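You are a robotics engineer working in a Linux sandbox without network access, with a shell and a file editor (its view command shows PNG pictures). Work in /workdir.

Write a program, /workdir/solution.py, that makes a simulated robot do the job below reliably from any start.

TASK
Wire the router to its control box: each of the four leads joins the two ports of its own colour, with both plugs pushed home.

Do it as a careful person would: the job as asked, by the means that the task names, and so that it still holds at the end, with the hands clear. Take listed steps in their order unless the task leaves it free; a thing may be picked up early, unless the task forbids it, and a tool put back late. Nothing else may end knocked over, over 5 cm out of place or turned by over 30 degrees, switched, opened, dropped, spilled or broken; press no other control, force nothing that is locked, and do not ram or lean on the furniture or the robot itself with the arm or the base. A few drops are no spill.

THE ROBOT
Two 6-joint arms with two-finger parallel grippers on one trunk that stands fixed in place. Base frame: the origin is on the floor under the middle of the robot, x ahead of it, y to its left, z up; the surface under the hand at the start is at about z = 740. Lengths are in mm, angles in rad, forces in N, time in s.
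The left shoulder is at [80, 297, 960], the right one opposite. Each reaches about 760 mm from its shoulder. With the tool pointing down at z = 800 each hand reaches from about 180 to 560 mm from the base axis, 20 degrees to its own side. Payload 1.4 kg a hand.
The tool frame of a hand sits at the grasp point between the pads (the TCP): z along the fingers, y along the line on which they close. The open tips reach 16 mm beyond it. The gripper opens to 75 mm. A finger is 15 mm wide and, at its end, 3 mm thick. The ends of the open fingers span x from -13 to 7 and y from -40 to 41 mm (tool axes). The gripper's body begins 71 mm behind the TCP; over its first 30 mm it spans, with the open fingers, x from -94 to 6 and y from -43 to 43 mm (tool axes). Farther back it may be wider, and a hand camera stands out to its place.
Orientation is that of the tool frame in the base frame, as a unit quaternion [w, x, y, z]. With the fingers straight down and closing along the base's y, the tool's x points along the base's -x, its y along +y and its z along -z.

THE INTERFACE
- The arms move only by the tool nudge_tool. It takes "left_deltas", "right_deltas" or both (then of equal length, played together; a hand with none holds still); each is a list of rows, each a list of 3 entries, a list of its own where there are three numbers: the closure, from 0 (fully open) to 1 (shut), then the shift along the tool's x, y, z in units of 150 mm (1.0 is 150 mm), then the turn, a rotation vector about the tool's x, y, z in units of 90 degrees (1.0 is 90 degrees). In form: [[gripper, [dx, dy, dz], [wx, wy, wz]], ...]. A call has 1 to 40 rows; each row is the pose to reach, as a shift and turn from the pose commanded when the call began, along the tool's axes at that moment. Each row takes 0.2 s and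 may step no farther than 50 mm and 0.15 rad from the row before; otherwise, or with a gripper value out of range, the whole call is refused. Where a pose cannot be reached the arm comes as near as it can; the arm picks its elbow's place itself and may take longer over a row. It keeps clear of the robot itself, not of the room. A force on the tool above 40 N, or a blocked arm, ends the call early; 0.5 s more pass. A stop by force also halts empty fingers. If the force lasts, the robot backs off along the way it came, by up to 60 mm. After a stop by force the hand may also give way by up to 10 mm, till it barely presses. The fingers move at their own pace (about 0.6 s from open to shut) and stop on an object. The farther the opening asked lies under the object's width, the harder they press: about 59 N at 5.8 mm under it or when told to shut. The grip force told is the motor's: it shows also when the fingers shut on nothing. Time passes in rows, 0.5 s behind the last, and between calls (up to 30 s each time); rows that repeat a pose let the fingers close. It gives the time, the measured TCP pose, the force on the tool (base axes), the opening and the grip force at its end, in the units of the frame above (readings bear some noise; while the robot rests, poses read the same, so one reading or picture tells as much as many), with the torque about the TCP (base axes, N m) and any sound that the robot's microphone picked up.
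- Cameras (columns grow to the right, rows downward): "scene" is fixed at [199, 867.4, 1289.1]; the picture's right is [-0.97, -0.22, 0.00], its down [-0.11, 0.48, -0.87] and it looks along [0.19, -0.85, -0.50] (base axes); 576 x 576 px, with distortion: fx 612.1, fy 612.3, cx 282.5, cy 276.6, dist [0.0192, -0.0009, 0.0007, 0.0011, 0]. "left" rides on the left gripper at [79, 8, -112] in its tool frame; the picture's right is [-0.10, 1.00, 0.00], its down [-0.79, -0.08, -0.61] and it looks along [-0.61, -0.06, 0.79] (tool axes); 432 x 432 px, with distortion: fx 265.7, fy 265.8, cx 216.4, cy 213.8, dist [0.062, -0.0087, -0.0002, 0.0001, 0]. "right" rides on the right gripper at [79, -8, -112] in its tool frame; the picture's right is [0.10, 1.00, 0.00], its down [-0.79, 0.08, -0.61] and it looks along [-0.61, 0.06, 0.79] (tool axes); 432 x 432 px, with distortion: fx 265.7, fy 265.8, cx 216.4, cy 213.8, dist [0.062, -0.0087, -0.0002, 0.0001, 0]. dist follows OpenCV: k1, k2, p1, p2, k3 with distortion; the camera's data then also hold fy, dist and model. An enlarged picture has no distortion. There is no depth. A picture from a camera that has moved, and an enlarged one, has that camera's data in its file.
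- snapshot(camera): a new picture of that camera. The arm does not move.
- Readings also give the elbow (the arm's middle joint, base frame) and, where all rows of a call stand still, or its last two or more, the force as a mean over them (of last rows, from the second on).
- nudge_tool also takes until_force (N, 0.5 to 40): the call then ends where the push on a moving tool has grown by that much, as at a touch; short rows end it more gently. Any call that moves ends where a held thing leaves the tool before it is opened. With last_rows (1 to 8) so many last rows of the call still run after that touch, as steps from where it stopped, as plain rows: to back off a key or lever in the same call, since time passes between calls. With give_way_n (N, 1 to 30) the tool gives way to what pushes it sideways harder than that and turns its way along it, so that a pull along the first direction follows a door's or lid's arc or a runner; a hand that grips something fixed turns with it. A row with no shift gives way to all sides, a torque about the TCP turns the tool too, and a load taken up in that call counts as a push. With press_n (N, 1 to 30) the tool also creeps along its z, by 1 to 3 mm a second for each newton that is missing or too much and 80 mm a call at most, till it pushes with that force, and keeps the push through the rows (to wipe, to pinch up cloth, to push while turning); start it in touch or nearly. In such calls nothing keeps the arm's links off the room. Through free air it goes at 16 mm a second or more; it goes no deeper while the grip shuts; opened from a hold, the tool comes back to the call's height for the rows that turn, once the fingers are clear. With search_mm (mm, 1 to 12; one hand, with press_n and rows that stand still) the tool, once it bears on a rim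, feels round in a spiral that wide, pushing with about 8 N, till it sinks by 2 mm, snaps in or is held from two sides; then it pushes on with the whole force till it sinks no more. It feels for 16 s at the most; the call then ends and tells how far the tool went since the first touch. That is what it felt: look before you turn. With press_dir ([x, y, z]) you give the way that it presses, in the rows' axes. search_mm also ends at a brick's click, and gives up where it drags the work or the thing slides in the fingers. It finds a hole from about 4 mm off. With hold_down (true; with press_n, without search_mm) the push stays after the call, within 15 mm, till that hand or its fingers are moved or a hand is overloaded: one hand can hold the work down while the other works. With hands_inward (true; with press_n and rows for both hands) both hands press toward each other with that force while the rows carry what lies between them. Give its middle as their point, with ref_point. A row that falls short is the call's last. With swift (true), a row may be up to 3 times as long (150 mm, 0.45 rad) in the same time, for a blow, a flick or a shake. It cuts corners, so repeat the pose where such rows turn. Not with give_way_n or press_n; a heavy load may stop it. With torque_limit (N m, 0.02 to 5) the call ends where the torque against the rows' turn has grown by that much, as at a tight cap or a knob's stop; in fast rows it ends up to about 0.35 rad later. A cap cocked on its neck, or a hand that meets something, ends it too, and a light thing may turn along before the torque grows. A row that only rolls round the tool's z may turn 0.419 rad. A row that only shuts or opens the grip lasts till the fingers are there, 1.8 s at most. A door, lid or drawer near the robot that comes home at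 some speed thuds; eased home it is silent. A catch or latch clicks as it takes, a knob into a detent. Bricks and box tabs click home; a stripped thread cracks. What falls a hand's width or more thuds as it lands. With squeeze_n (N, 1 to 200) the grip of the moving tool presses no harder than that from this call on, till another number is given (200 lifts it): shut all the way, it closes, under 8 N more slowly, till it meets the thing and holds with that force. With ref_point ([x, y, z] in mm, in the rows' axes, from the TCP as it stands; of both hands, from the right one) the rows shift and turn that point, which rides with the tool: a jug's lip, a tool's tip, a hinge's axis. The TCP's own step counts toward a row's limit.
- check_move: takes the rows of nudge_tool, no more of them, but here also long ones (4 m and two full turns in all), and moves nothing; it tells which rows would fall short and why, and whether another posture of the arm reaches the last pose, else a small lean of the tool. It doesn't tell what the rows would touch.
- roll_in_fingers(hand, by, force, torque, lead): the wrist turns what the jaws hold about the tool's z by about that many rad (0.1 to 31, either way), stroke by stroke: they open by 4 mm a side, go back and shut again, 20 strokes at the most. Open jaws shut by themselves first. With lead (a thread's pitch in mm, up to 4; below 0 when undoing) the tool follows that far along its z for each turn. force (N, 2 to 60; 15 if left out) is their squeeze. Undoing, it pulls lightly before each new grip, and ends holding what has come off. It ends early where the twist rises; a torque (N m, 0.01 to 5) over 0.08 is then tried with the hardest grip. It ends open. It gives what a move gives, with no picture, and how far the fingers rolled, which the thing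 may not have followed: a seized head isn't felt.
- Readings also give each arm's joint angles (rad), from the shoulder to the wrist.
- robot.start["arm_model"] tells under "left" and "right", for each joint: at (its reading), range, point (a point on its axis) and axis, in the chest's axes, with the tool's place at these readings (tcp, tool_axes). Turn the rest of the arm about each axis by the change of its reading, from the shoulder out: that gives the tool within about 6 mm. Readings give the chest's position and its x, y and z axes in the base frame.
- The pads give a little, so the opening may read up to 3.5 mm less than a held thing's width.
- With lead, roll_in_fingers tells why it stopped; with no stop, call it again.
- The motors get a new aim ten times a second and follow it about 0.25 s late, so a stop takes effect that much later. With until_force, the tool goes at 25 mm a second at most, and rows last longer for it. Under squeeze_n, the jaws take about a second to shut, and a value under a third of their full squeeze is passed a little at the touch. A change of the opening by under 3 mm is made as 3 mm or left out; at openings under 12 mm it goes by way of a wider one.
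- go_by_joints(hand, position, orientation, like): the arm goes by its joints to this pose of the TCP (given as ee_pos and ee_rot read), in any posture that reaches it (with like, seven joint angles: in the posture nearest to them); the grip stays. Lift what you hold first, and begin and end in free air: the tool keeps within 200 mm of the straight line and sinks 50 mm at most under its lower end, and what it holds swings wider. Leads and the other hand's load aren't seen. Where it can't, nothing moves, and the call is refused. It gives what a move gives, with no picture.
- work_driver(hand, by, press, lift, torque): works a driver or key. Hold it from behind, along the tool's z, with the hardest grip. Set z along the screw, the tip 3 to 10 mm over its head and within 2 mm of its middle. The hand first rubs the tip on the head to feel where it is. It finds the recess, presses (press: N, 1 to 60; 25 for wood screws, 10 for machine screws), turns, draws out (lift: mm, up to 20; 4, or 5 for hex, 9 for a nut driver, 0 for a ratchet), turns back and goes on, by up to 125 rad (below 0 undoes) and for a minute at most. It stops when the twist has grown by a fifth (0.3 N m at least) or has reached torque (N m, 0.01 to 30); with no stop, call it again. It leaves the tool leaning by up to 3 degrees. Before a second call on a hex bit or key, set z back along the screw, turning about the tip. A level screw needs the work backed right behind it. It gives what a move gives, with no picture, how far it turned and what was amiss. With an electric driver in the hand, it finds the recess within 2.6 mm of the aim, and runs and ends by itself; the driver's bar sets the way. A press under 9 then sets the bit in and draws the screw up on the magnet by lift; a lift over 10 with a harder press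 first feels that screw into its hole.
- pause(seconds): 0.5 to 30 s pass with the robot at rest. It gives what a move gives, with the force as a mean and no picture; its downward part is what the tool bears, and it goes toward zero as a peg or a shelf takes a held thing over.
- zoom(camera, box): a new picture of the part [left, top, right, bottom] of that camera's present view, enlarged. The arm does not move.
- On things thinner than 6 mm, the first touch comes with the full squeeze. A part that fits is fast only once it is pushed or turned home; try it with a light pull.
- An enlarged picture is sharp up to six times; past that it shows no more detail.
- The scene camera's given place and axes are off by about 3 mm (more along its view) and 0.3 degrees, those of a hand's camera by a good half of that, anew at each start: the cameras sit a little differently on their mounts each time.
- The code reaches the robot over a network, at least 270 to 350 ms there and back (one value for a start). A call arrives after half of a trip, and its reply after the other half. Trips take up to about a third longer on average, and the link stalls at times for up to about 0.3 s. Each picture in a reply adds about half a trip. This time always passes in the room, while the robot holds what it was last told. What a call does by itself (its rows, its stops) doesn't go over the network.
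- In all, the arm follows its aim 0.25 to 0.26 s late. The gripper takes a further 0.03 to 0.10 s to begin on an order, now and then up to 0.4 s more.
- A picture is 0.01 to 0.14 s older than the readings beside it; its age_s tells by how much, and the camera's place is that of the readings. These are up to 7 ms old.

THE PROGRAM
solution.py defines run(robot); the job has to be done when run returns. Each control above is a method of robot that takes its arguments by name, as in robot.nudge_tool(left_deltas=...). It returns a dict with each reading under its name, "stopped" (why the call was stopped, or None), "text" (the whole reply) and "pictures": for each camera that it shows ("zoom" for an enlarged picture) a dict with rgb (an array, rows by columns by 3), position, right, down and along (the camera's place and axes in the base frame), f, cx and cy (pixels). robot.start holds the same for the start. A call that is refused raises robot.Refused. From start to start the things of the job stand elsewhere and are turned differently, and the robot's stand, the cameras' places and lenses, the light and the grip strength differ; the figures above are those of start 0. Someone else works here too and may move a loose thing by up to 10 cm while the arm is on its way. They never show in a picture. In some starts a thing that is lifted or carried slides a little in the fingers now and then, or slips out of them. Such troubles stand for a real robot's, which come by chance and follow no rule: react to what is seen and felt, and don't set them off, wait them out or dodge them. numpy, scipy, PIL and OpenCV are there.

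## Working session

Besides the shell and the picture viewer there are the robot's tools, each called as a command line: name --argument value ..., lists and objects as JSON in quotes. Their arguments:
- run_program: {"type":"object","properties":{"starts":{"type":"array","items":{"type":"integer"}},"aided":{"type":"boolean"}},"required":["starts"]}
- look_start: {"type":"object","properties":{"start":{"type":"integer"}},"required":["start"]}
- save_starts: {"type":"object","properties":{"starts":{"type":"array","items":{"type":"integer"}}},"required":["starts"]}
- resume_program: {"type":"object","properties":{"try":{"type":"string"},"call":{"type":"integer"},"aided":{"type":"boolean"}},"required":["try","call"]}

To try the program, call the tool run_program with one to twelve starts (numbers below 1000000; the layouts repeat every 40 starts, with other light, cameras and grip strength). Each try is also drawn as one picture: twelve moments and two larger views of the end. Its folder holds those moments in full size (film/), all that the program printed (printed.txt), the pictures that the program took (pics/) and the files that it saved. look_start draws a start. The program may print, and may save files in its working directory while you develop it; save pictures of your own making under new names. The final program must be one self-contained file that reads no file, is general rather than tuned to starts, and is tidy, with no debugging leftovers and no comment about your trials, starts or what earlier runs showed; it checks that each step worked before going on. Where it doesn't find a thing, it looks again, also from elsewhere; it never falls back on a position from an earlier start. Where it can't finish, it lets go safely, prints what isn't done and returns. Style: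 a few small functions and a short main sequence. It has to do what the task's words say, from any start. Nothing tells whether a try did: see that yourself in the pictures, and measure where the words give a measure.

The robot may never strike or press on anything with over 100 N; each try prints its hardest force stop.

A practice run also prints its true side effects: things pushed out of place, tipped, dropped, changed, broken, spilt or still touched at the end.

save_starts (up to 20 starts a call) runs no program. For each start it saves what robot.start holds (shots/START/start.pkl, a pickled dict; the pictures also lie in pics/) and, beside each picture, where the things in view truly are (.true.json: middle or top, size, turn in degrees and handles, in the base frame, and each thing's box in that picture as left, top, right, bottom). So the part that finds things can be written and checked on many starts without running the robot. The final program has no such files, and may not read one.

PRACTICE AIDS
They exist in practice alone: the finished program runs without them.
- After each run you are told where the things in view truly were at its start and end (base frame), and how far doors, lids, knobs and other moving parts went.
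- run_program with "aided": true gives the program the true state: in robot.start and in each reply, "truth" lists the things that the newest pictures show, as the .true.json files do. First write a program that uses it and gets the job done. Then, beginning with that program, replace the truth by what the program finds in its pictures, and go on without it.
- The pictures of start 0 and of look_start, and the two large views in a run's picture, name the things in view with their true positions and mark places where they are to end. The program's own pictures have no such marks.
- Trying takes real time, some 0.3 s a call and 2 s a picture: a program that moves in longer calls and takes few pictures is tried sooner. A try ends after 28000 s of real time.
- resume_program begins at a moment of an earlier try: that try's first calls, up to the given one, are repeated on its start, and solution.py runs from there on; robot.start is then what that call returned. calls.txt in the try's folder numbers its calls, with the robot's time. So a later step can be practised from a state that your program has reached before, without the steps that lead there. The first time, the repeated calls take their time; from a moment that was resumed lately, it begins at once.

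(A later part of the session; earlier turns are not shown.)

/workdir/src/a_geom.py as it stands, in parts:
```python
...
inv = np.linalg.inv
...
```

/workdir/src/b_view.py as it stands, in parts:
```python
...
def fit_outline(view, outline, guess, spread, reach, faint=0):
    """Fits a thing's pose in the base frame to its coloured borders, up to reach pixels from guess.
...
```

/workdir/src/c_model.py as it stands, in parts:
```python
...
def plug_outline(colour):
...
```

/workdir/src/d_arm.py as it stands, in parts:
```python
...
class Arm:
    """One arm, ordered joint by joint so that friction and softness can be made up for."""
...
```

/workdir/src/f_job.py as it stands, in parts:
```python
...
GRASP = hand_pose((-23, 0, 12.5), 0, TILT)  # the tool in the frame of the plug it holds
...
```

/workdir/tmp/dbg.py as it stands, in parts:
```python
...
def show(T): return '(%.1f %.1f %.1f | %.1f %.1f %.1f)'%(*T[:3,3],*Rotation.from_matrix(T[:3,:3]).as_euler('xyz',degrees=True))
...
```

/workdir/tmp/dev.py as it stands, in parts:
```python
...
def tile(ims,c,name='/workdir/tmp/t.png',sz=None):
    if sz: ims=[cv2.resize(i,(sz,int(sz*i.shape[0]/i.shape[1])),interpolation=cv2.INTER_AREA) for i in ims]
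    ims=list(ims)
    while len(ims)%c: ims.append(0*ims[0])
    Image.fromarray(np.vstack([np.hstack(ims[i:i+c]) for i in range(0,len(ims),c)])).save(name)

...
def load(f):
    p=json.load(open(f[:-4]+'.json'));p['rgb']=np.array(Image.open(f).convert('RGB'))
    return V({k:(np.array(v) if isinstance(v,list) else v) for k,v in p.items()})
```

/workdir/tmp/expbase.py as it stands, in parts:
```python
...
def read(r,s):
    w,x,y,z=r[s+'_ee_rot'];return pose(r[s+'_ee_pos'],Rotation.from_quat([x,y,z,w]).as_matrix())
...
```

```bash
cd /workdir; cat src/e_find.py src/f_job.py; cat tmp/dbg.py tmp/rep.py tmp/log.sh tmp/dev.py
```

```text
# ---------------------------------------------------------------- finding things

def plug_corners(plug):
    return carry(plug, corners((-44, -9, -8), (8, 9, 8)))


def overlook(arm, x, y):
    """Takes a wide picture of the table in front of a panel at about x, y."""
    arm.rise(hand_pose((250, y, 1020), 0, np.arctan2(x - 135, 315) - 0.56))
    if arm.width < FULL_OPENING - 5:
        arm.grip(FULL_OPENING)
    return arm.look()


def measure_panel(arm, view, panel):
    """Measures a panel from above, and learns from it how the camera truly leans."""
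    rough = aim_at_panel(view, panel, panel.T)
    rough = fit_outline(view, panel.outline, rough, [30, 30, 30, 0.1, 0.1, 0.1], 6)[0]
    close = arm.look(carry(rough, corners((-45, -100, -15), (15, 100, 23))))
    T, share = fit_outline(close, panel.outline, rough, [30, 30, 30, 0.1, 0.1, 0.1], 10)
    draw(close, panel.outline, T, 'panel'); print('panel', panel.order, round(share, 2), show(T))  #D
    if share < 0.4:
        return None
    eye, error = view.T[:3, 3], np.eye(4)
    for _ in range(3):
        slopes = np.cross([T[:3, 3] - eye, T[:3, 1]], Z)[:, :2]
        turn = np.r_[np.linalg.solve(slopes, [PORT_HEIGHT - T[2, 3], -T[2, 1]]), 0]
        turn = pose(eye, turn) @ pose(-eye)
        T, error = turn @ T, turn @ error
    arm.error, view.T, close.T = error @ arm.error, error @ view.T, error @ close.T
    panel.T = pose(T[:3, 3], heading(T) * Z)
    print('   levelled', show(T), 'by', np.degrees(rotvec(error)))  #D
    return close


def find_panels(arms):
    """Both panels, the left one first."""
    panels = []
    for x, y, (arm, other) in ((x, y, pair) for x, y in ((650, 170), (560, 60), (650, 320), (480, 200))
                               for pair in (arms, arms[::-1])):
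        other.park()
        view = overlook(arm, x, y * arm.sign)
        for panel in spot_panels(view):
            if all(norm(panel.T[:3, 3] - known.T[:3, 3]) > 150 for known in panels):
                if measure_panel(arm, view, panel):
                    panels.append(panel)
        if len(panels) == 2:
            panels.sort(key=lambda panel: -panel.T[1, 3])
            panels[0].arm, panels[1].arm = arms
            return panels
    raise Setback("the two rows of ports were not found")


def survey(arms, panel, aside=0):
    """A wide picture of the table before a panel and a close one of its ports, with the lean taken out."""
    next(arm for arm in arms if arm is not panel.arm).park()
    view = overlook(panel.arm, panel.T[0, 3], panel.T[1, 3] + aside)
    return view, measure_panel(panel.arm, view, panel)


def measure_plug(view, colour, rough):
    """The pose of a lying plug, and the share of its outline and of its sleeve that is seen."""
    best, sleeve = (rough, 0), np.linspace(-36, -46, 6)[:, None] * X
    for guess in (rough, rough @ MIDDLE @ pose(turn=np.pi * Z) @ inv(MIDDLE)):
        reach = 8 * view.f[0] / norm(guess[:3, 3] - view.T[:3, 3])
        T, share = fit_outline(view, plug_outline(colour), guess, [15, 15, 15, 0.07, 0.07, 0.3], reach)
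        share *= 0.5 + 0.5 * sample(view.masks[colour], view.pixels(carry(T, sleeve))).mean()
        best = max(best, (T, share), key=lambda fit: fit[1])
        if share > 0.6:
            break
    draw(view, plug_outline(colour), best[0], 'plug'); print('plug', colour, round(best[1], 2), show(best[0]), 'from', show(rough))  #D
    return best


def find_plug(arms, panels, panel, colour):
    """The loose plug of that colour that lies farthest toward the panel's side."""
    for viewed, aside in itertools.product([panel] + [p for p in panels if p is not panel], (0, 110, -110)):
        view = survey(arms, viewed, aside * viewed.arm.sign)[0]
        hidden = [carry(p.T, corners(low - margin, high + margin)) for p in panels for low, high in p.blocks()
                  for margin in [np.array([2, 2, 2] if p is viewed else [15, 30, 5])]]
        spots = spot_plugs(view, colour, viewed.T[:3, 3] - 130 * X, (190, 380), hidden)
        best = []
        for rough in spots:
            if best and (rough[1, 3] - best[0][1, 3]) * panel.arm.sign < 100:
                continue
            plug, share = measure_plug(viewed.arm.look(plug_corners(rough), 12), colour, rough)
            if share > 0.5 and abs(plug[2, 3] - LYING) < 25:
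                best = [pose(np.r_[plug[:2, 3], LYING], heading(plug) * Z)]
        if best:
            return best[0]
    raise Setback("no loose plug was seen")


# ---------------------------------------------------------------- plugging

TILT = np.radians(32)
GRASP = hand_pose((-23, 0, 12.5), 0, TILT)  # the tool in the frame of the plug it holds


def hand_points(opening):
    """Points on the fingers, the gripper's body and the camera, in the tool's frame."""
    rims = [(8, -5, opening / 2 + 3, 16), (8, -35, opening / 2 + 12, -25), (6, -70, opening / 2 + 25, -70),
            (6, -94, 45, -72), (100, 65, 30, -97)]
    return np.array([(x, y, z) for back, front, half, z in rims
                     for x in np.linspace(back, front, 4) for y in (-half, 0, half)])


def clearance(points, panels):
    """How near the points come to the boxes and to what is plugged into them."""
    return min(np.maximum(low - local, local - high).max(1).min()
               for panel in panels for local in [carry(inv(panel.T), points)] for low, high in panel.blocks())


def grasps(arm, plug, panels, lift=0):
    """Ways to take a lying plug, as (cost, swing, tool pose in the plug's frame, opening).

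    The hand may stand swung against the plug, which the closing fingers then turn.
    """
    for swing in np.radians([0, 8, -8, 15, -15, 22, -22, 30, -30, 38, -38, 45, -45]):
        grasp, opening = MIDDLE @ pose(lift * Z, swing * Z) @ inv(MIDDLE) @ GRASP, 30 + 14 * abs(swing)
        if arm.reaches(plug @ grasp, shifted(plug @ grasp, 60 * Z)):
            room = clearance(carry(plug @ grasp, hand_points(opening)), panels)
            yield np.degrees(abs(swing)) + 6 * max(10 - room, 0), swing, grasp, opening


def choose_arm(arms, plug, port, panels):
    """The arm that takes the plug most easily, best one that also reaches the port."""
    costs = {}
    for arm in arms:
        at_port = arm.reaches(*(port @ pose(x * X) @ GRASP for x in (-70, 30)))
        far = 10 * (arm.sign * (port[1, 3] + plug[1, 3]) < 0)
        costs[arm] = (min((way[0] for way in grasps(arm, plug, panels)), default=np.inf) + far + 200 * (not at_port))
    print('costs', {a.side: round(c) if c < 1e9 else c for a, c in costs.items()})  #D
    arm = min(arms, key=costs.get)
    if costs[arm] == np.inf:
        raise Setback("the plug is out of reach")
    return arm, costs[arm] < 200


def pick(arm, colour, plug, panels, lift):
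    """Closes in on a lying plug, looking again on the way down, and shuts the fingers on it."""
    way = min(grasps(arm, plug, panels, lift), key=lambda way: way[0])
    arm.rise(shifted(plug @ way[2], 110 * Z))
    view = arm.look(plug_corners(plug), 55)
    spots = spot_plugs(view, colour, (plug @ MIDDLE)[:3, 3], (60, 60))
    if not spots:
        raise Setback("the plug is no longer there")
    plug = spots[0]
    for height in (45, 15, 0):
        plug, share = measure_plug(view if height == 45 else arm.look(plug_corners(plug), 25), colour, plug)
        ways = [(abs(swing - way[1]) + cost, swing, *rest) for cost, swing, *rest in grasps(arm, plug, [] or panels, lift)]
        if share < 0.45 or not ways:
            raise Setback("the plug is not clearly seen")
        if height:
            way = min(ways, key=lambda way: way[0])
        arm.opening = way[3]
        goal = shifted(plug @ way[2], height * plug[:3, 2])
        if not arm.travel(goal, speed=max(height / 2, 8)):
            raise Setback("the hand met something")
        say(arm, 'down', height, 'swing', round(np.degrees(way[1])), gap(arm.T, goal) * DEG)  #D
    arm.settle(goal, 1.2)
    arm.grip(0)
    say(arm, 'shut', gap(arm.T, goal) * DEG)  #D
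    return way[1]


def measure_held(arm, colour, held, view=None):
    """The plug's pose in the tool's frame, and whether it is there at all."""
    if abs(arm.width + 1 - BODY_WIDTH[colour]) > 2.5:
        raise Setback("the plug is not in the fingers")
    reach, view = (6, view) if view else (40, arm.look(plug_corners(arm.T @ held), 12))
    T, share = fit_outline(view, plug_outline(colour), arm.T @ held, [4, 1.5, 4, 0.02, 0.1, 0.02], reach, 10)
    if reach > 6: draw(view, plug_outline(colour), T, 'held', True); print('held', round(share, 2), show(GRASP @ inv(arm.T) @ T))  #D
    if share < 0.3 and reach > 6:
        raise Setback("the plug is not seen in the fingers")
    return inv(arm.T) @ T, share


class Approach:
    """A held plug on its way into a port, both followed in the hand's pictures."""

    def __init__(self, arm, panel, colour, held):
        self.arm, self.panel, self.colour, self.held = arm, panel, colour, held
        self.place, self.tip = inv(panel.T) @ panel.port(colour), pose(PIN_LENGTH[colour] * X)
        view = arm.look()
        self.follow(view, aim_at_panel(view, panel, panel.T), 10)

    def follow(self, view, guess, reach):
        self.T, share = fit_outline(view, self.panel.outline, guess, [10, 10, 10, 0.1, 0.1, 0.1], reach)
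        draw(view, self.panel.outline, self.T, 'port', keep=True); self.share = share  #D
        if share < 0.15:
            raise Setback("the panel is not clearly seen")

    def look(self):
        """The pin's tip in the port's frame."""
        inward = -np.sign(self.place[1, 3]) * 20
        view = self.arm.look(carry(self.T @ self.place, corners((0, inward - 70, -15), (0, inward + 70, 23))))
        self.follow(view, self.T, 16)
        held, share = measure_held(self.arm, self.colour, self.held, view)
        draw(view, plug_outline(self.colour), self.arm.T @ held, 'both', True, over=True)  #D
        slip = gap(self.held, held)
        if share < 0.35 or max(norm(slip[:3]), 30 * norm(slip[3:])) > 1.5:
            self.held = measure_held(self.arm, self.colour, self.held)[0]
        tip = inv(self.T @ self.place) @ self.arm.T @ self.held @ self.tip
        say(self.arm, 'tip', show(tip), 'shares %.2f %.2f' % (self.share, share), 'slip', show(inv(self.held) @ held))  #D
        return tip[:3, 3]

    def goal(self, tip):
        """The tool's pose that puts the pin's tip there."""
        return self.T @ self.place @ pose(tip) @ inv(self.held @ self.tip)

    def line_up(self, offset):
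        """Brings the tip right in front of the hole."""
        self.arm.travel(self.goal(offset - 12 * X), speed=10)
        for _ in range(10):
            tip = self.look()
            miss = norm((tip - offset)[1:])
            if miss < 0.8 and tip[0] > -3.5 or tip[0] > 3:
                break
            self.arm.adjust(gap(self.arm.T, self.goal(offset - min(1.5 + 0.5 * miss + max(-tip[0] - 7, 0) / 2, 6) * X)))

    def push(self, offset):
        """Pushes ever harder until the plug snaps home. False if the pin does not enter."""
        length, tip = PIN_LENGTH[self.colour], offset
        for force in (6, 11, 16, 20, 24, 28, 31, 34):
            step = gap(self.arm.T, self.goal(offset + (tip[0] + 1) * X))
            self.arm.adjust(step, force * self.T[:3, 0], 0.6)
            heard = self.arm.heard
            tip = self.look()
            print('   force', force)  #D
            if tip[0] > length - 2.5 and heard or force > 25 and tip[0] > length - 1:
                return True
            if force > 10 and tip[0] < 2.5:
                break
        return False


def insert(arm, panel, colour, held):
    """Carries the held plug to its port and pushes it home."""
    front = panel.port(colour) @ pose((-PIN_LENGTH[colour] - 45, 0, 8)) @ inv(held)
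    clear = shifted(arm.T, min(front[0, 3] + 10 - arm.T[0, 3], 0) * X)
    if not arm.travel(clear, front, speed=20):
        raise Setback("the way to the port was cut short")
    approach = Approach(arm, panel, colour, held)
    approach.held = measure_held(arm, colour, held)[0]
    for offset in np.array([(0, 0, 0), (0, 0, 1.5), (0, 0, -1.5), (0, 1.5, 0), (0, -1.5, 0)]):
        approach.line_up(offset)
        home = approach.push(offset)
        arm.adjust(np.zeros(6))
        if home:
            return
    raise Setback("the plug does not go in")


def let_go(arm):
    arm.grip(max(arm.width + 13, 30))
    arm.travel(arm.T @ pose(-45 * Z), speed=12)


def put_down(arm, goal):
    arm.travel(shifted(goal, 25 * Z), goal, speed=15)
    let_go(arm)


def connect(arms, panels, panel, colour, attempt):
    """One try at taking a plug to its port."""
    plug = find_plug(arms, panels, panel, colour)
    arm, whole_way = choose_arm(arms, plug, panel.port(colour), panels)
    next(other for other in arms if other is not arm).park()
    try:
        swing = pick(arm, colour, plug, panels, 3 * (attempt % 2))
        taken = arm.T
        if abs(arm.width + 1 - BODY_WIDTH[colour]) > 1.5:
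            arm.look(plug_corners(arm.T @ inv(GRASP)), 20)  #D
            if arm.width > 15 and swing:
                arm.travel(shifted(taken, np.r_[0, 0, 2, 0, 0, 1.3 * swing]), speed=10)
            raise Setback("the fingers did not shut flat on the plug")
        arm.travel(shifted(taken, 50 * Z), speed=15)
        held = measure_held(arm, colour, inv(GRASP))[0]
        insert(arm, panel, colour, held)
        panel.plugged.add(colour)
    finally:
        if arm.opening == 0:
            let_go(arm)


def run(robot):
    arms, panels = [Arm(robot, "left"), Arm(robot, "right")], []
    for arm in arms:
        arm.sync()
    panels = find_panels(arms)
    for colour in ("blue", "green", "red", "yellow"):
        for panel in panels:
            for attempt in range(3):
                try:
                    print('=====', colour, panel.arm.side, attempt)  #D
                    connect(arms, panels, panel, colour, attempt)
                    break
                except Setback as setback:
                    print('SETBACK', setback)
    for panel in panels:
        survey(arms, panel)
    for arm in arms:
        arm.park()


np.set_printoptions(precision=1,suppress=True,linewidth=200)
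DEG=np.array([1,1,1,57.296,57.296,57.296])
NP=[0];IM=[None]
def show(T): return '(%.1f %.1f %.1f | %.1f %.1f %.1f)'%(*T[:3,3],*Rotation.from_matrix(T[:3,:3]).as_euler('xyz',degrees=True))
def draw(view,outline,T,tag,faint=False,keep=False,over=False):
    im=IM[0] if over else view.rgb.astype(np.uint8).copy()
    for c,p,n in outline(view,T):
        uv=view.pixels(carry(T,p));off=find_edges(view,c,uv,n,3,faint)
        for u,o in zip(uv,off): cv2.circle(im,tuple(np.round(u).clip(-9,999).astype(int)),1,(0,0,0) if np.isnan(o) else (255,255,255) if abs(o)<.8 else (255,0,255),-1)
    IM[0]=im
    if not over: NP[0]+=1
    cv2.imwrite('d%03d.jpg'%(NP[0]),im[...,::-1]);print('[%d]'%NP[0],end=' ') if not over else 0
def say(a,*k):
    r=a.reply;s=a.side
    print('%.0fs'%r['time'],s[0],*k,'F',np.array(r[s+'_contact_force']).round(),'w',a.width,r['stopped'] or '',a.heard)
def rep(f,a,b):
    p='/workdir/src/'+f;s=open(p).read()
    assert s.count(a)==1,(f,s.count(a),a)
    open(p,'w').write(s.replace(a,b))
def cut(f,a,z,b):
    p='/workdir/src/'+f;s=open(p).read()
    i=s.index(a);j=s.index(z,i+1) if z else len(s)
    open(p,'w').write(s[:i]+b+s[j:])
sed -e 's/stopped in row \([0-9]*\) ([a-z]* hand): the arm was blocked[^;]*; the commanded pose is now the measured one/BLK\1/' -e 's/shares //' $1/printed.txt | grep -v -e levelled -e STOP | awk '/^   force/{printf " f%s",$2;next}{printf "\n%s",$0}' | cut -c1-150
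import glob,pickle,json,sys
from PIL import Image
for f in sorted(glob.glob('/workdir/src/[a-y]_*.py')): exec(compile(open(f).read(),f,'exec'))
np.set_printoptions(precision=2,suppress=True,linewidth=170)
DEG=np.array([1,1,1,57.296,57.296,57.296])
def V(p): return View({'pictures':{'x':p}})
def draw(view,outline,T,k=1,im=None,faint=False):
    im=cv2.resize(view.rgb.astype(np.uint8),None,fx=k,fy=k,interpolation=cv2.INTER_CUBIC) if im is None else im
    for c,p,n in outline(view,T):
        uv=view.pixels(carry(T,p));off=find_edges(view,c,uv,n,3,faint)
        for u,o in zip(uv,off): cv2.circle(im,tuple(np.round((u+.5)*k-.5).astype(int)),1,(0,0,0) if np.isnan(o) else (255,255,255) if abs(o)<.8 else (255,0,255),-1)
    return im
def tile(ims,c,name='/workdir/tmp/t.png',sz=None):
    if sz: ims=[cv2.resize(i,(sz,int(sz*i.shape[0]/i.shape[1])),interpolation=cv2.INTER_AREA) for i in ims]
    ims=list(ims)
    while len(ims)%c: ims.append(0*ims[0])
    Image.fromarray(np.vstack([np.hstack(ims[i:i+c]) for i in range(0,len(ims),c)])).save(name)

SC=[]
def load(f):
    p=json.load(open(f[:-4]+'.json'));p['rgb']=np.array(Image.open(f).convert('RGB'))
    return V({k:(np.array(v) if isinstance(v,list) else v) for k,v in p.items()})
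```

```bash
cd /workdir; ls runs runs/013_start0 | head -60; ls runs/013_start0/pics | wc -l; cat runs/013_start0/pics/026_zoom.json | head -50; sh tmp/log.sh runs/013_start0 | head -60
```

```text
runs:
002_start1
004_start0
005_start0
006_start0
007_start0
008_start0
009_start0
010_start0
011_start0
012_start0
013_start0
014_start0
014_start1
014_start2
014_start3

runs/013_start0:
calls.txt
d001.jpg
d002.jpg
d003.jpg
d004.jpg
d005.jpg
d006.jpg
d007.jpg
d008.jpg
d009.jpg
d010.jpg
d011.jpg
d012.jpg
d013.jpg
d014.jpg
d015.jpg
d016.jpg
d017.jpg
d018.jpg
d019.jpg
d020.jpg
d021.jpg
d022.jpg
d023.jpg
d024.jpg
d025.jpg
d026.jpg
d027.jpg
d028.jpg
d029.jpg
d030.jpg
d031.jpg
d032.jpg
d033.jpg
d034.jpg
d035.jpg
d036.jpg
d037.jpg
d038.jpg
d039.jpg
d040.jpg
d041.jpg
696
{"position": [461.1, 295.4, 854.0], "right": [-0.9668, 0.2424, 0.0803], "down": [0.1511, 0.2897, 0.9451], "along": [0.2058, 0.9259, -0.3168], "f": 1199.0, "cx": 235.6, "cy": 365.0, "age_s": 0.019}
[1] panel ('blue', 'yellow', 'red', 'green') 0.94 (547.5 303.8 792.2 | 0.9 -1.1 0.1)
[2] panel ('red', 'blue', 'green', 'yellow') 0.95 (543.1 -21.3 786.1 | -0.2 -0.4 -0.1)
===== blue left 0
[3] panel ('blue', 'yellow', 'red', 'green') 1.0 (539.3 310.0 782.5 | 1.8 0.2 0.1)
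[4] plug blue 0.99 (498.8 446.6 744.1 | 2.5 -0.3 89.3) from (495.2 448.5 748.0 | 0.0 0.0 90.0)
costs {'left': 8, 'right': np.float64(inf)}
[5] plug blue 1.0 (492.5 451.8 746.8 | 0.3 -1.1 88.6) from (490.6 452.6 748.0 | 0.0 0.0 90.0)
27s l down 45 swing -8 [ 0.1  0.   1.9  0.  -0.2 -0.1] F [ 2. -0.  3.] w 32.0  
[6] plug blue 1.0 (492.8 449.0 747.5 | 0.6 -1.8 88.8) from (492.5 451.8 746.8 | 0.3 -1.1 88.6)
30s l down 15 swing -8 [-0.7 -0.  -0.5  0.6 -0.2  0.2] F [0. 2. 4.] w 32.0  
[7] plug blue 0.99 (493.9 445.5 747.5 | 0.6 -2.2 88.7) from (492.8 449.0 747.5 | 0.6 -1.8 88.8)
33s l down 0 swing -8 [ 0.3  0.2  0.3  0.5 -0.1  0. ] F [-1.  1.  3.] w 32.0  
35s l shut [0.1 0.1 0.2 0.  0.1 0.2] F [2. 0. 4.] w 17.1  
[8] held 0.74 (-0.3 0.7 0.9 | -1.3 -0.2 0.2)
[9] [10] held 0.74 (-1.4 0.9 1.3 | -1.6 0.1 0.6)
[11] 46s l tip (-17.3 1.4 -0.6 | -0.4 -1.4 0.2) 0.33 0.79 slip (-0.2 -0.1 -0.3 | -0.2 0.9 -0.2) F [-8. -0.  2.] w 17.1  
[12] 48s l tip (-3.8 2.2 1.6 | 0.2 -1.3 0.1) 0.38 0.71 slip (-0.5 -0.1 -0.3 | -0.0 1.5 -0.2) F [-7.  0.  1.] w 17.1  
[13] [14] held 0.59 (-1.7 0.9 3.0 | -1.4 -3.2 0.7)
50s l tip (-3.8 0.4 2.3 | 0.3 -3.1 -0.2) 0.36 0.72 slip (-0.3 0.2 0.1 | -0.0 0.3 0.5) F [-7.  0.  1.] w 17.1  
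[15] 53s l tip (-2.7 -0.3 -0.1 | -0.0 -0.4 -0.2) 0.35 0.71 slip (0.3 0.4 -0.3 | 0.1 0.1 1.0) F [-7.  0.  1.] w 17.1  
[16] 55s l tip (3.8 0.1 2.2 | 0.4 -1.1 -0.0) 0.40 0.72 slip (0.0 -0.2 0.2 | -0.4 -0.4 -0.3) F [-12.   0.   0.] w 17.1   f6
[17] 58s l tip (7.5 0.1 2.2 | 0.4 -1.5 0.1) 0.42 0.71 slip (0.1 -0.3 -1.3 | -0.0 2.7 -0.4) F [-18.   0.  -0.] w 17.1   f11
[18] [19] held 0.71 (-1.5 1.0 1.4 | -1.2 0.0 0.8)
60s l tip (8.3 0.3 -0.2 | 0.4 2.5 0.4) 0.42 0.77 slip (-0.2 -0.0 0.1 | -0.1 -0.1 0.1) F [-26.  -1.   0.] w 17.1   f16
[20] 64s l tip (8.4 0.3 -0.1 | 0.2 2.4 0.4) 0.42 0.77 slip (0.2 0.2 -0.0 | 0.2 -0.3 0.7) F [ 2. -0. -1.] w 17.1 BLK5  f20
[21] 68s l tip (13.4 0.3 0.0 | 0.2 0.2 0.2) 0.45 0.79 slip (-0.0 -0.1 -0.0 | -0.3 -0.0 -0.0) F [ 1. -0. -3.] w 17.1 BLK16 snap f24
===== blue right 0
[22] panel ('red', 'blue', 'green', 'yellow') 1.0 (537.9 -4.1 794.2 | 3.3 -0.5 -1.1)
[23] plug blue 0.96 (480.6 -87.8 743.7 | -2.9 -0.2 -76.8) from (474.6 -85.4 748.0 | 0.0 0.0 -80.0)
costs {'left': 10, 'right': 8}
[24] plug blue 1.0 (488.9 -81.5 748.5 | 2.4 -0.2 -77.3) from (494.4 -85.3 748.0 | 0.0 0.0 -70.0)
97s r down 45 swing 8 [ 8.6  3.3  5.3  0.1 -0.7 -0.5] F [-0.  0.  2.] w 31.5  
[25] plug blue 0.99 (485.8 -80.5 748.8 | 2.3 0.7 -76.8) from (488.9 -81.5 748.5 | 2.4 -0.2 -77.3)
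100s r down 15 swing 8 [ 6.5  3.4  2.5 -0.   0.3 -0.4] F [-7. -7.  2.] w 31.5  
[26] plug blue 0.98 (485.4 -82.2 748.5 | 2.1 0.7 -76.9) from (485.8 -80.5 748.8 | 2.3 0.7 -76.8)
103s r down 0 swing 8 [ 9.7  4.4  2.8  0.8 -0.6 -0.3] F [-9. -7.  2.] w 31.5  
109s r shut [ 0.8 -1.1  0.2 -0.2 -0.1 -0.1] F [-7. -5.  2.] w 17.1  
[27] held 0.74 (-3.4 -1.6 1.5 | 1.0 0.3 -1.2)
[28] [29] held 0.67 (-2.5 -1.8 2.6 | 1.0 -3.3 -1.9)
[30] 120s r tip (-23.7 3.3 -1.0 | -0.3 -1.9 0.5) 0.50 0.74 slip (-0.1 0.1 -0.1 | -0.1 0.2 0.4) F [-7. -6.  2.] w 17.1  
[31] 122s r tip (-7.9 -1.7 0.0 | 0.3 0.1 0.1) 0.50 0.74 slip (-0.0 -0.0 0.1 | -0.1 -0.2 0.2) F [-8. -7.  1.] w 17.1  
[32] 124s r tip (-4.1 0.8 0.1 | 0.1 0.0 0.3) 0.52 0.74 slip (0.1 0.0 -0.0 | -0.2 -0.1 0.4) F [-8. -7. -0.] w 17.1  
[33] 126s r tip (-4.0 0.8 0.1 | 0.1 0.0 0.3) 0.53 0.75 slip (0.2 -0.1 -0.0 | -0.1 -0.3 0.1) F [-9. -6.  1.] w 17.1  
[34] 128s r tip (-2.9 -0.5 -0.6 | 0.1 0.1 0.1) 0.53 0.72 slip (-0.1 -0.1 -0.0 | -0.1 0.2 0.3) F [-10.  -7.   1.] w 17.1  
[35] 130s r tip (-1.7 0.4 0.4 | 0.2 -0.1 0.2) 0.54 0.71 slip (0.1 -0.1 -0.1 | -0.1 0.0 0.2) F [-10.  -8.   0.] w 17.1  
[36] 132s r tip (4.3 -0.3 2.0 | 0.0 -0.8 -0.3) 0.60 0.75 slip (-0.0 -0.2 0.3 | -0.1 -0.7 0.2) F [-8. -2.  1.] w 17.1   f6
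[37] [38] held 0.75 (-3.2 -1.5 1.5 | 0.9 0.1 -0.9)
135s r tip (7.2 -0.1 0.1 | 0.1 2.2 0.5) 0.62 0.82 slip (0.6 -0.0 -0.1 | 0.0 -0.7 0.1) F [-16.  -5.  -0.] w 17.1   f11
[39] 138s r tip (9.0 -0.1 0.1 | 0.3 1.5 0.4) 0.62 0.77 slip (0.3 0.1 -0.7 | 0.2 1.2 0.4) F [-0.  1.  1.] w 17.1 BLK5  f16
[40] 143s r tip (13.2 -0.2 0.1 | 0.6 0.2 -0.1) 0.65 0.73 slip (0.6 0.1 -0.4 | 0.0 0.0 0.4) F [2. 4. 0.] w 17.1 BLK12 snap f20
===== green left 0
[41] panel ('blue', 'yellow', 'red', 'green') 0.97 (540.3 308.4 784.8 | 1.9 -0.1 0.1)
[42] plug green 1.0 (414.1 412.5 746.4 | 0.1 -0.7 90.9) from (412.4 412.2 748.0 | 0.0 0.0 90.0)
costs {'left': 0, 'right': np.float64(inf)}
[43] plug green 1.0 (410.4 420.8 747.1 | 0.1 -3.7 89.8) from (410.3 420.5 748.0 | 0.0 0.0 90.0)
173s l down 45 swing 0 [ 1.3  2.2  2.8  0.7  0.4 -0.8] F [-0. -0.  2.] w 30.2  
[44] plug green 0.98 (410.5 416.9 747.6 | 0.9 -3.1 89.9) from (410.4 420.8 747.1 | 0.1 -3.7 89.8)
176s l down 15 swing 0 [ 0.1  1.1  2.   0.2  0.3 -0.5] F [-6.  0.  3.] w 30.2  
[45] plug green 0.89 (411.1 414.8 748.0 | 0.2 -2.6 89.5) from (410.5 416.9 747.6 | 0.9 -3.1 89.9)
```

```bash
cd /workdir; cat > tmp/h1.py <<'E'
exec(open('/workdir/tmp/dev.py').read())
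S=pickle.load(open('shots/0/start.pkl','rb'))
class R: start=S
arms={s:Arm(R,s) for s in ('left','right')}
N='026 030 038 084 087 137 141 168 171 235 239 278 283 288 304 318 321 327 340 461 464 522 525 545 567 570 632'.split()
ims=[]
for n in N[:12]:
    v=load(f'runs/013_start0/pics/{n}_zoom.png'); ims.append(v.rgb.astype(np.uint8))
tile(ims,4,sz=330)
E
python3 tmp/h1.py
```

```text
(no output)
```

View /workdir/tmp/t.png

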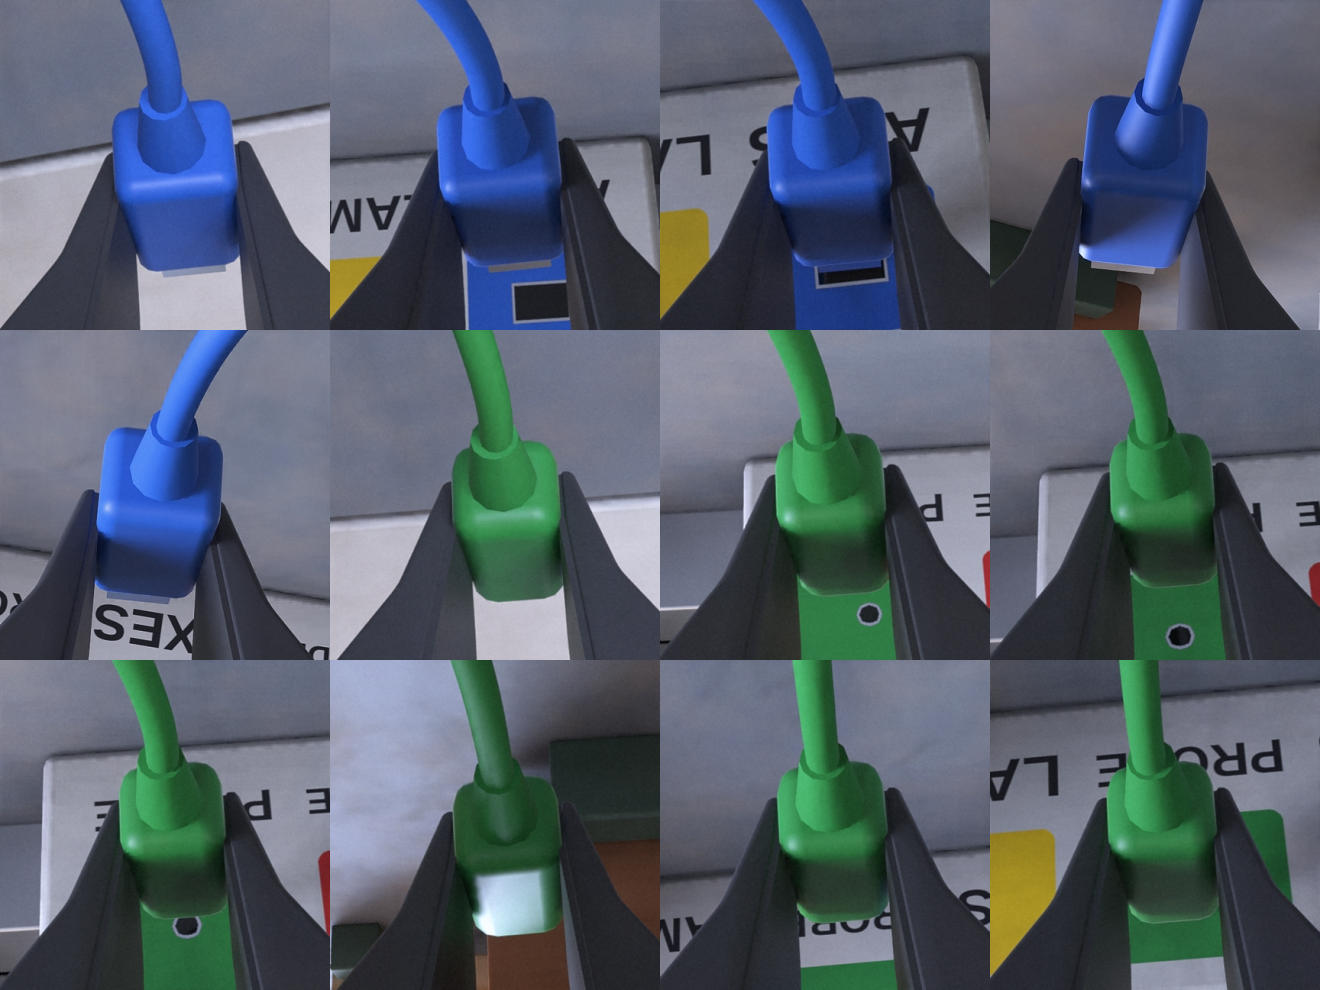

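```bash
cd /workdir; cat > tmp/h2.py <<'E'
exec(open('/workdir/tmp/dev.py').read())
exec(open('/workdir/tmp/dbg.py').read().split('def draw')[0])
S=pickle.load(open('shots/0/start.pkl','rb'))
print(open('runs/013_start0/calls.txt').read()[:600])
import re
calls={int(l.split()[0].strip(':.')):l for l in open('runs/013_start0/calls.txt') if l[:1].strip() and l.split()[0].strip(':.').isdigit()}
N='026 030 038 084 087 137 141 168 171 235 239 278 283 288 304 318 321 327 340 461 464 522 525 545 567 570 632'.split()
for n in N: print(calls.get(int(n),'')[:100].strip())
E
python3 tmp/h2.py; grep -n -e held -e ===== -e costs runs/013_start0/printed.txt | cut -c1-80
```

```text
1 1.1 s go_by_joints
2 2.1 s go_by_joints
3 4.5 s nudge_tool
4 7.1 s nudge_tool
5 7.4 s snapshot
6 9.8 s zoom
7 11.2 s zoom
8 13.9 s nudge_tool
9 14.2 s snapshot
10 14.9 s zoom
11 18.1 s zoom
12 24.1 s nudge_tool
13 24.4 s zoom
14 27.3 s nudge_tool
15 27.6 s zoom
16 30.5 s nudge_tool
17 30.8 s zoom
18 33.3 s nudge_tool
19 35.3 s nudge_tool
20 37.5 s nudge_tool
21 37.8 s zoom
22 42.5 s nudge_tool
23 42.7 s snapshot
24 43.4 s zoom
25 45.9 s nudge_tool
26 46.2 s zoom
27 48.0 s nudge_tool
28 48.2 s zoom
29 50.0 s nudge_tool
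30 50.3 s zoom
31 51.0 s zoom
32 52.7 s nudge_tool
33 53.0 s zoom
34 55.3 
26 46.2 s zoom
30 50.3 s zoom
38 60.2 s nudge_tool
84 132.7 s zoom
87 135.8 s zoom
137 215.5 s zoom
141 219.8 s nudge_tool
168 250.2 s nudge_tool
171 253.0 s zoom
235 350.8 s nudge_tool
239 354.9 s nudge_tool
278 394.6 s zoom
283 399.6 s nudge_tool
288 404.7 s zoom
304 422.4 s nudge_tool
318 436.8 s zoom
321 439.7 s zoom
327 452.9 s nudge_tool
340 465.8 s zoom
461 710.7 s nudge_tool
464 713.9 s zoom
522 805.5 s zoom
525 809.3 s nudge_tool
545 845.3 s zoom
567 886.0 s zoom
570 891.8 s nudge_tool
632 975.9 s nudge_tool
5:===== blue left 0
9:costs {'left': 8, 'right': np.float64(inf)}
17:[8] held 0.74 (-0.3 0.7 0.9 | -1.3 -0.2 0.2)
18:[9] [10] held 0.74 (-1.4 0.9 1.3 | -1.6 0.1 0.6)
21:[13] [14] held 0.59 (-1.7 0.9 3.0 | -1.4 -3.2 0.7)
28:[18] [19] held 0.71 (-1.5 1.0 1.4 | -1.2 0.0 0.8)
37:===== blue right 0
41:costs {'left': 10, 'right': 8}
49:[27] held 0.74 (-3.4 -1.6 1.5 | 1.0 0.3 -1.2)
50:[28] [29] held 0.67 (-2.5 -1.8 2.6 | 1.0 -3.3 -1.9)
59:[37] [38] held 0.75 (-3.2 -1.5 1.5 | 0.9 0.1 -0.9)
68:===== green left 0
72:costs {'left': 0, 'right': np.float64(inf)}
80:[46] held 0.75 (0.2 0.7 1.5 | 0.4 0.1 0.1)
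81:[47] [48] held 0.41 (-0.6 0.3 4.1 | 0.5 -5.3 -0.5)
82:[49] [50] held 0.43 (-1.2 0.3 5.9 | -0.0 -8.6 -0.8)
91:[56] [57] held 0.45 (-0.5 0.2 5.2 | 0.0 -7.8 -0.9)
94:[59] [60] held 0.45 (-0.3 -0.1 3.3 | 0.2 -3.7 -1.3)
96:[61] [62] held 0.41 (-0.4 -0.1 2.9 | 0.1 -2.7 -1.4)
98:[63] [64] held 0.54 (-0.6 -0.1 1.8 | -0.1 0.2 -1.5)
124:===== green right 0
128:costs {'left': 10, 'right': 15}
136:[86] held 0.68 (0.8 0.5 2.0 | -0.5 -0.1 -0.6)
137:[87] [88] held 0.66 (0.7 0.4 2.0 | -0.9 0.0 -0.7)
156:[105] [106] held 0.59 (0.3 0.7 2.3 | -0.7 0.0 -0.0)
159:[108] [109] held 0.66 (0.4 0.7 2.2 | -0.6 -0.1 0.2)
162:[111] [112] held 0.66 (0.5 0.7 2.2 | -0.6 -0.1 0.2)
171:[118] [119] held 0.68 (0.5 0.8 2.2 | -0.6 -0.0 0.3)
178:[125] [126] held 0.45 (0.3 0.8 3.6 | -0.6 -3.0 0.3)
180:[127] [128] held 0.69 (0.5 0.8 2.0 | -0.5 0.4 0.3)
184:[130] [131] held 0.69 (0.8 0.8 2.1 | -0.3 -0.3 0.4)
191:[136] [137] held 0.49 (0.1 0.6 6.1 | -0.8 -9.0 -0.1)
193:[138] [139] held 0.42 (0.5 0.2 5.7 | -0.6 -8.6 -0.9)
203:[145] [146] held 0.35 (0.4 0.1 6.0 | -0.8 -9.3 -1.0)
206:[147] [148] held 0.38 (0.1 0.1 5.9 | -0.9 -8.4 -1.2)
219:[153] [154] held 0.42 (0.8 -0.2 4.8 | -0.5 -6.9 -1.5)
222:[155] [156] held 0.39 (0.5 -0.2 4.9 | -0.7 -6.5 -1.7)
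225:[157] [158] held 0.38 (0.4 -0.2 4.6 | -0.7 -5.7 -1.7)
229:[159] [160] held 0.36 (0.8 -0.2 4.6 | -0.8 -6.4 -1.6)
233:[161] [162] held 0.41 (0.5 -0.2 4.5 | -0.6 -5.8 -1.8)
237:[163] [164] held 0.39 (0.8 -0.1 4.7 | -0.5 -6.5 -1.5)
241:[165] [166] held 0.39 (0.7 -0.2 5.1 | -0.6 -7.4 -1.5)
245:[167] [168] held 0.34 (0.7 -0.2 4.9 | -0.5 -7.0 -1.6)
249:===== green right 1
263:===== green right 2
277:===== red left 0
281:costs {'left': 0, 'right': np.float64(inf)}
289:[186] held 0.77 (-0.7 0.5 0.2 | 0.1 0.4 -1.0)
290:[187] [188] held 0.74 (-1.8 0.7 0.8 | 0.1 0.7 -0.2)
306:===== red right 0
310:costs {'left': 10, 'right': 30}
313:===== red right 1
317:costs {'left': 10, 'right': 30}
320:===== red right 2
324:costs {'left': 10, 'right': 30}
332:[208] held 0.66 (2.3 1.0 -0.2 | -0.5 -0.4 1.2)
333:[209] [210] held 0.67 (1.8 0.9 -0.1 | -0.6 0.0 0.6)
345:[219] [220] held 0.69 (1.5 0.9 -0.1 | -0.6 0.3 0.5)
348:===== yellow left 0
352:costs {'left': 0, 'right': np.float64(inf)}
360:[226] held 0.69 (0.5 0.3 -4.6 | -3.8 0.0 -0.2)
361:[227] [228] held 0.64 (-0.7 0.3 -4.5 | -3.9 1.2 -0.2)
379:===== yellow right 0
383:costs {'left': 210, 'right': 30}
392:===== yellow right 1
396:costs {'left': 210, 'right': 30}
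404:[248] held 0.77 (-9.9 -1.3 0.1 | 0.8 0.4 -0.1)
405:[249] [250] held 0.79 (-10.1 -1.4 -0.0 | 0.8 0.8 -0.4)
519:===== yellow right 2
```

```bash
cd /workdir; cat > tmp/h2.py <<'E'
exec(open('/workdir/tmp/dev.py').read())
exec(open('/workdir/tmp/dbg.py').read().split('def draw')[0])
S=pickle.load(open('shots/0/start.pkl','rb'))
class R: start=S
arms={s:Arm(R,s) for s in ('left','right')}
G=[('blue','left',0,60),('blue','right',60,120),('green','left',120,200),('green','right',200,400),('red','left',400,490),('red','right',490,560),('yellow','left',560,600),('yellow','right',600,700)]
fs=sorted(glob.glob('runs/013_start0/pics/*_zoom.png'))
print(len(fs),fs[-1])
for f in fs:
    j=json.load(open(f[:-4]+'.json'))
    if 1130<j['f']<1260: print(f[-12:-9],round(j['f']),round(j['cx']),round(j['cy']),end=' | ')
E
python3 tmp/h2.py
```

```text
305 runs/013_start0/pics/783_zoom.png
026 1199 236 365 | 030 1186 229 359 | 038 1186 229 359 | 049 1140 228 349 | 084 1186 198 372 | 087 1174 204 373 | 137 1199 236 365 | 141 1211 229 358 | 144 1131 228 342 | 168 1151 231 346 | 171 1166 231 348 | 235 1199 236 365 | 239 1211 229 349 | 278 1211 229 349 | 283 1211 229 349 | 288 1211 229 349 | 304 1211 229 349 | 318 1211 229 349 | 321 1163 228 341 | 327 1211 229 349 | 340 1211 229 349 | 382 1140 228 336 | 388 1140 228 336 | 461 1199 236 365 | 464 1211 229 366 | 522 1199 236 365 | 525 1211 229 362 | 545 1211 229 362 | 567 1199 236 365 | 570 1162 233 391 | 632 1186 198 372 | 
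```

```bash
cd /workdir; cat > tmp/h2.py <<'E'
exec(open('/workdir/tmp/dev.py').read())
exec(open('/workdir/tmp/dbg.py').read().split('def draw')[0])
S=pickle.load(open('shots/0/start.pkl','rb'))
class R: start=S
arms={s:Arm(R,s) for s in ('left','right')}
G=[('blue','left','026 030 038 049'),('blue','right','084 087'),('green','left','137 141 144 168 171'),('green','left','235 239 278 283 288 304 318 321 327 340 382 388'),('red','left','461 464'),('red','left','522 525 545'),('yellow','left','567 570'),('yellow','right','632')]
SP=[4,1.5,4,.02,.1,.02]
for c,s,ns in G:
    a=arms[s];ref=inv(GRASP);print(c,s)
    for k,n in enumerate(ns.split()):
        v=load(f'runs/013_start0/pics/{n}_zoom.png');v.T=a.camera
        out=[]
        for reach,faint in ((6,6),(16,16),(40,40),(40,10)):
            T,sh=fit_outline(v,plug_outline(c),ref,SP,reach,faint);out.append((sh,T))
        print(n,' '.join('%.2f%s'%(sh,show(GRASP@T)) for sh,T in out))
        if k==0: ref=max(out,key=lambda o:o[0])[1]
E
python3 tmp/h2.py
```

```text
blue left
026 0.75(-0.3 0.7 0.8 | -1.3 -0.2 0.2) 0.74(-0.3 0.7 0.9 | -1.3 -0.2 0.2) 0.74(-0.3 0.7 0.9 | -1.3 -0.2 0.2) 0.74(-0.3 0.7 0.9 | -1.3 -0.2 0.2)
030 0.74(-1.4 0.9 1.3 | -1.6 0.1 0.6) 0.74(-1.4 0.9 1.3 | -1.6 0.1 0.6) 0.74(-1.4 0.9 1.3 | -1.6 0.1 0.6) 0.74(-1.4 0.9 1.3 | -1.6 0.1 0.6)
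038 0.68(-1.5 0.8 1.1 | -1.5 0.9 0.5) 0.66(-1.6 1.0 1.5 | -1.3 0.0 0.8) 0.59(-1.6 0.6 3.0 | -1.5 -3.2 0.1) 0.59(-1.6 0.6 3.0 | -1.5 -3.2 0.1)
049 0.71(-1.5 1.0 1.4 | -1.2 0.0 0.8) 0.72(-1.5 1.0 1.4 | -1.2 0.0 0.8) 0.72(-1.5 1.0 1.4 | -1.2 0.0 0.8) 0.72(-1.5 1.0 1.4 | -1.2 0.0 0.8)
blue right
084 0.42(3.3 -0.2 -0.8 | 1.4 -3.6 -0.3) 0.74(-3.4 -1.6 1.5 | 1.0 0.3 -1.2) 0.74(-3.4 -1.6 1.5 | 1.0 0.3 -1.2) 0.74(-3.4 -1.6 1.5 | 1.0 0.3 -1.2)
087 0.78(-3.0 -1.4 1.1 | 1.3 0.8 -1.0) 0.78(-3.0 -1.4 1.1 | 1.3 0.8 -1.0) 0.67(-2.5 -1.8 2.6 | 1.0 -3.3 -1.9) 0.67(-2.5 -1.8 2.6 | 1.0 -3.3 -1.9)
green left
137 0.59(0.4 0.4 1.0 | 0.1 0.9 -0.6) 0.75(0.2 0.7 1.5 | 0.4 0.1 0.0) 0.75(0.2 0.7 1.5 | 0.4 0.1 0.1) 0.75(0.2 0.7 1.5 | 0.4 0.1 0.1)
141 0.69(-0.4 0.8 1.5 | 0.3 0.5 0.6) 0.68(-0.5 0.8 1.6 | 0.2 0.6 0.5) 0.68(-0.5 0.8 1.6 | 0.2 0.6 0.6) 0.41(-0.6 0.3 4.1 | 0.4 -5.3 -0.5)
144 0.68(-0.4 0.8 1.5 | 0.3 0.8 0.4) 0.68(-0.4 0.8 1.5 | 0.3 0.8 0.4) 0.68(-0.4 0.8 1.5 | 0.3 0.8 0.4) 0.40(-1.2 0.7 5.7 | -0.1 -8.0 0.2)
168 0.63(-0.4 0.6 1.5 | 0.3 0.6 0.1) 0.64(-0.4 0.6 1.5 | 0.3 0.6 0.0) 0.64(-0.4 0.6 1.5 | 0.3 0.6 0.0) 0.73(-0.2 0.9 1.9 | 0.2 -0.6 0.7)
171 0.58(-0.0 0.7 1.7 | 0.6 -0.1 0.3) 0.49(-0.0 0.4 1.7 | 0.6 -0.2 -0.3) 0.50(-0.1 0.5 1.7 | 0.6 -0.1 -0.2) 0.53(-0.2 0.6 1.7 | 0.4 0.1 0.0)
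green left
235 0.34(0.9 0.2 0.5 | 0.6 1.0 -1.0) 0.67(0.8 0.5 2.0 | -0.3 -0.1 -0.5) 0.68(0.8 0.5 2.0 | -0.5 -0.1 -0.6) 0.68(0.8 0.5 2.0 | -0.5 -0.1 -0.6)
239 0.65(0.7 0.4 2.0 | -0.9 0.0 -0.7) 0.65(0.7 0.4 2.0 | -0.9 0.0 -0.7) 0.66(0.7 0.4 2.0 | -0.9 0.0 -0.7) 0.66(0.7 0.4 2.0 | -0.9 0.0 -0.7)
278 0.60(0.3 0.7 2.3 | -0.6 -0.0 0.0) 0.63(0.3 0.7 2.3 | -0.5 -0.0 0.0) 0.47(0.7 0.3 2.2 | -0.5 -0.2 -0.6) 0.60(0.3 0.7 2.3 | -0.6 -0.0 0.0)
283 0.66(0.4 0.7 2.2 | -0.6 -0.1 0.2) 0.65(0.4 0.7 2.2 | -0.6 -0.1 0.2) 0.65(0.4 0.7 2.2 | -0.5 -0.1 0.2) 0.66(0.4 0.7 2.2 | -0.6 -0.1 0.2)
288 0.66(0.5 0.7 2.2 | -0.6 -0.1 0.2) 0.67(0.5 0.8 2.2 | -0.6 -0.1 0.2) 0.67(0.5 0.8 2.2 | -0.6 -0.1 0.2) 0.66(0.5 0.7 2.2 | -0.6 -0.1 0.2)
304 0.69(0.5 0.8 2.2 | -0.6 -0.1 0.3) 0.69(0.5 0.8 2.2 | -0.6 -0.1 0.3) 0.68(0.5 0.8 2.2 | -0.6 -0.1 0.3) 0.68(0.5 0.8 2.2 | -0.6 -0.1 0.3)
318 0.74(0.7 0.8 2.2 | -0.2 -0.3 0.3) 0.74(0.7 0.8 2.2 | -0.1 -0.3 0.3) 0.74(0.7 0.8 2.2 | -0.1 -0.3 0.3) 0.42(0.5 0.2 3.4 | -0.4 -2.8 -0.8)
321 0.68(0.5 0.8 2.0 | -0.4 0.4 0.2) 0.68(0.5 0.8 2.0 | -0.4 0.4 0.2) 0.68(0.5 0.8 2.0 | -0.4 0.4 0.2) 0.68(0.5 0.8 2.0 | -0.4 0.4 0.2)
327 0.70(0.7 0.8 2.1 | -0.3 -0.3 0.4) 0.70(0.8 0.8 2.1 | -0.3 -0.3 0.4) 0.70(0.8 0.8 2.1 | -0.3 -0.3 0.4) 0.70(0.7 0.8 2.1 | -0.3 -0.3 0.4)
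340 0.68(0.5 0.8 2.2 | -0.7 -0.2 0.3) 0.68(0.5 0.8 2.2 | -0.7 -0.2 0.3) 0.52(0.0 0.1 6.1 | -0.7 -8.8 -1.2) 0.53(0.0 0.1 6.1 | -0.7 -8.8 -1.2)
382 0.58(1.0 0.8 2.0 | -0.3 -0.5 0.4) 0.52(2.1 0.1 1.7 | 0.3 -1.3 -0.7) 0.52(2.1 0.1 1.7 | 0.3 -1.3 -0.7) 0.56(2.6 0.2 1.5 | 0.6 -1.7 -0.5)
388 0.61(1.2 0.8 1.9 | -0.1 -0.6 0.4) 0.51(1.5 0.1 1.9 | 0.1 -0.9 -0.9) 0.56(1.2 0.7 1.9 | -0.1 -0.6 0.2) 0.58(1.1 0.7 2.0 | -0.1 -0.5 0.3)
red left
461 0.80(-0.5 0.5 0.2 | 0.3 0.3 -1.0) 0.77(-0.7 0.5 0.2 | 0.1 0.4 -1.0) 0.77(-0.7 0.5 0.2 | 0.1 0.4 -1.0) 0.77(-0.7 0.5 0.2 | 0.1 0.4 -1.0)
464 0.69(-1.8 0.5 0.4 | 0.1 1.5 -0.6) 0.68(-1.8 0.5 0.4 | 0.1 1.5 -0.6) 0.74(-1.8 0.7 0.8 | 0.2 0.7 -0.2) 0.74(-1.8 0.7 0.8 | 0.2 0.7 -0.2)
red left
522 0.46(2.5 0.2 -0.2 | -0.1 -0.6 -0.5) 0.55(3.4 0.2 -0.5 | -0.1 -1.3 -0.3) 0.66(2.3 1.0 -0.2 | -0.5 -0.4 1.1) 0.66(2.3 1.0 -0.2 | -0.5 -0.4 1.2)
525 0.68(1.8 0.9 -0.1 | -0.6 0.0 0.6) 0.68(1.8 0.9 -0.1 | -0.6 0.0 0.6) 0.67(1.8 0.9 -0.1 | -0.6 0.0 0.6) 0.67(1.8 0.9 -0.1 | -0.6 0.0 0.6)
545 0.69(1.6 0.9 -0.1 | -0.5 0.3 0.5) 0.70(1.6 0.9 -0.1 | -0.5 0.3 0.5) 0.70(1.6 0.9 -0.1 | -0.5 0.3 0.5) 0.70(1.6 0.9 -0.1 | -0.5 0.3 0.5)
yellow left
567 0.19(-0.2 0.3 0.0 | 0.3 -1.1 -0.3) 0.21(1.2 0.3 -0.7 | -0.2 -6.2 -0.1) 0.69(0.5 0.3 -4.6 | -3.8 0.0 -0.2) 0.69(0.5 0.3 -4.6 | -3.8 0.0 -0.2)
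570 0.69(-0.7 0.5 -4.0 | -3.6 0.3 0.1) 0.69(-0.7 0.5 -4.0 | -3.6 0.3 0.1) 0.69(-0.7 0.5 -4.0 | -3.6 0.3 0.1) 0.64(-0.7 0.3 -4.5 | -3.9 1.2 -0.2)
yellow right
632 0.16(-1.7 -0.2 0.7 | -0.1 0.5 0.2) 0.34(1.6 -0.8 -3.1 | 0.1 -2.8 -1.3) 0.77(-9.9 -1.3 0.1 | 0.8 0.4 -0.1) 0.77(-9.9 -1.3 0.1 | 0.8 0.4 -0.1)
```

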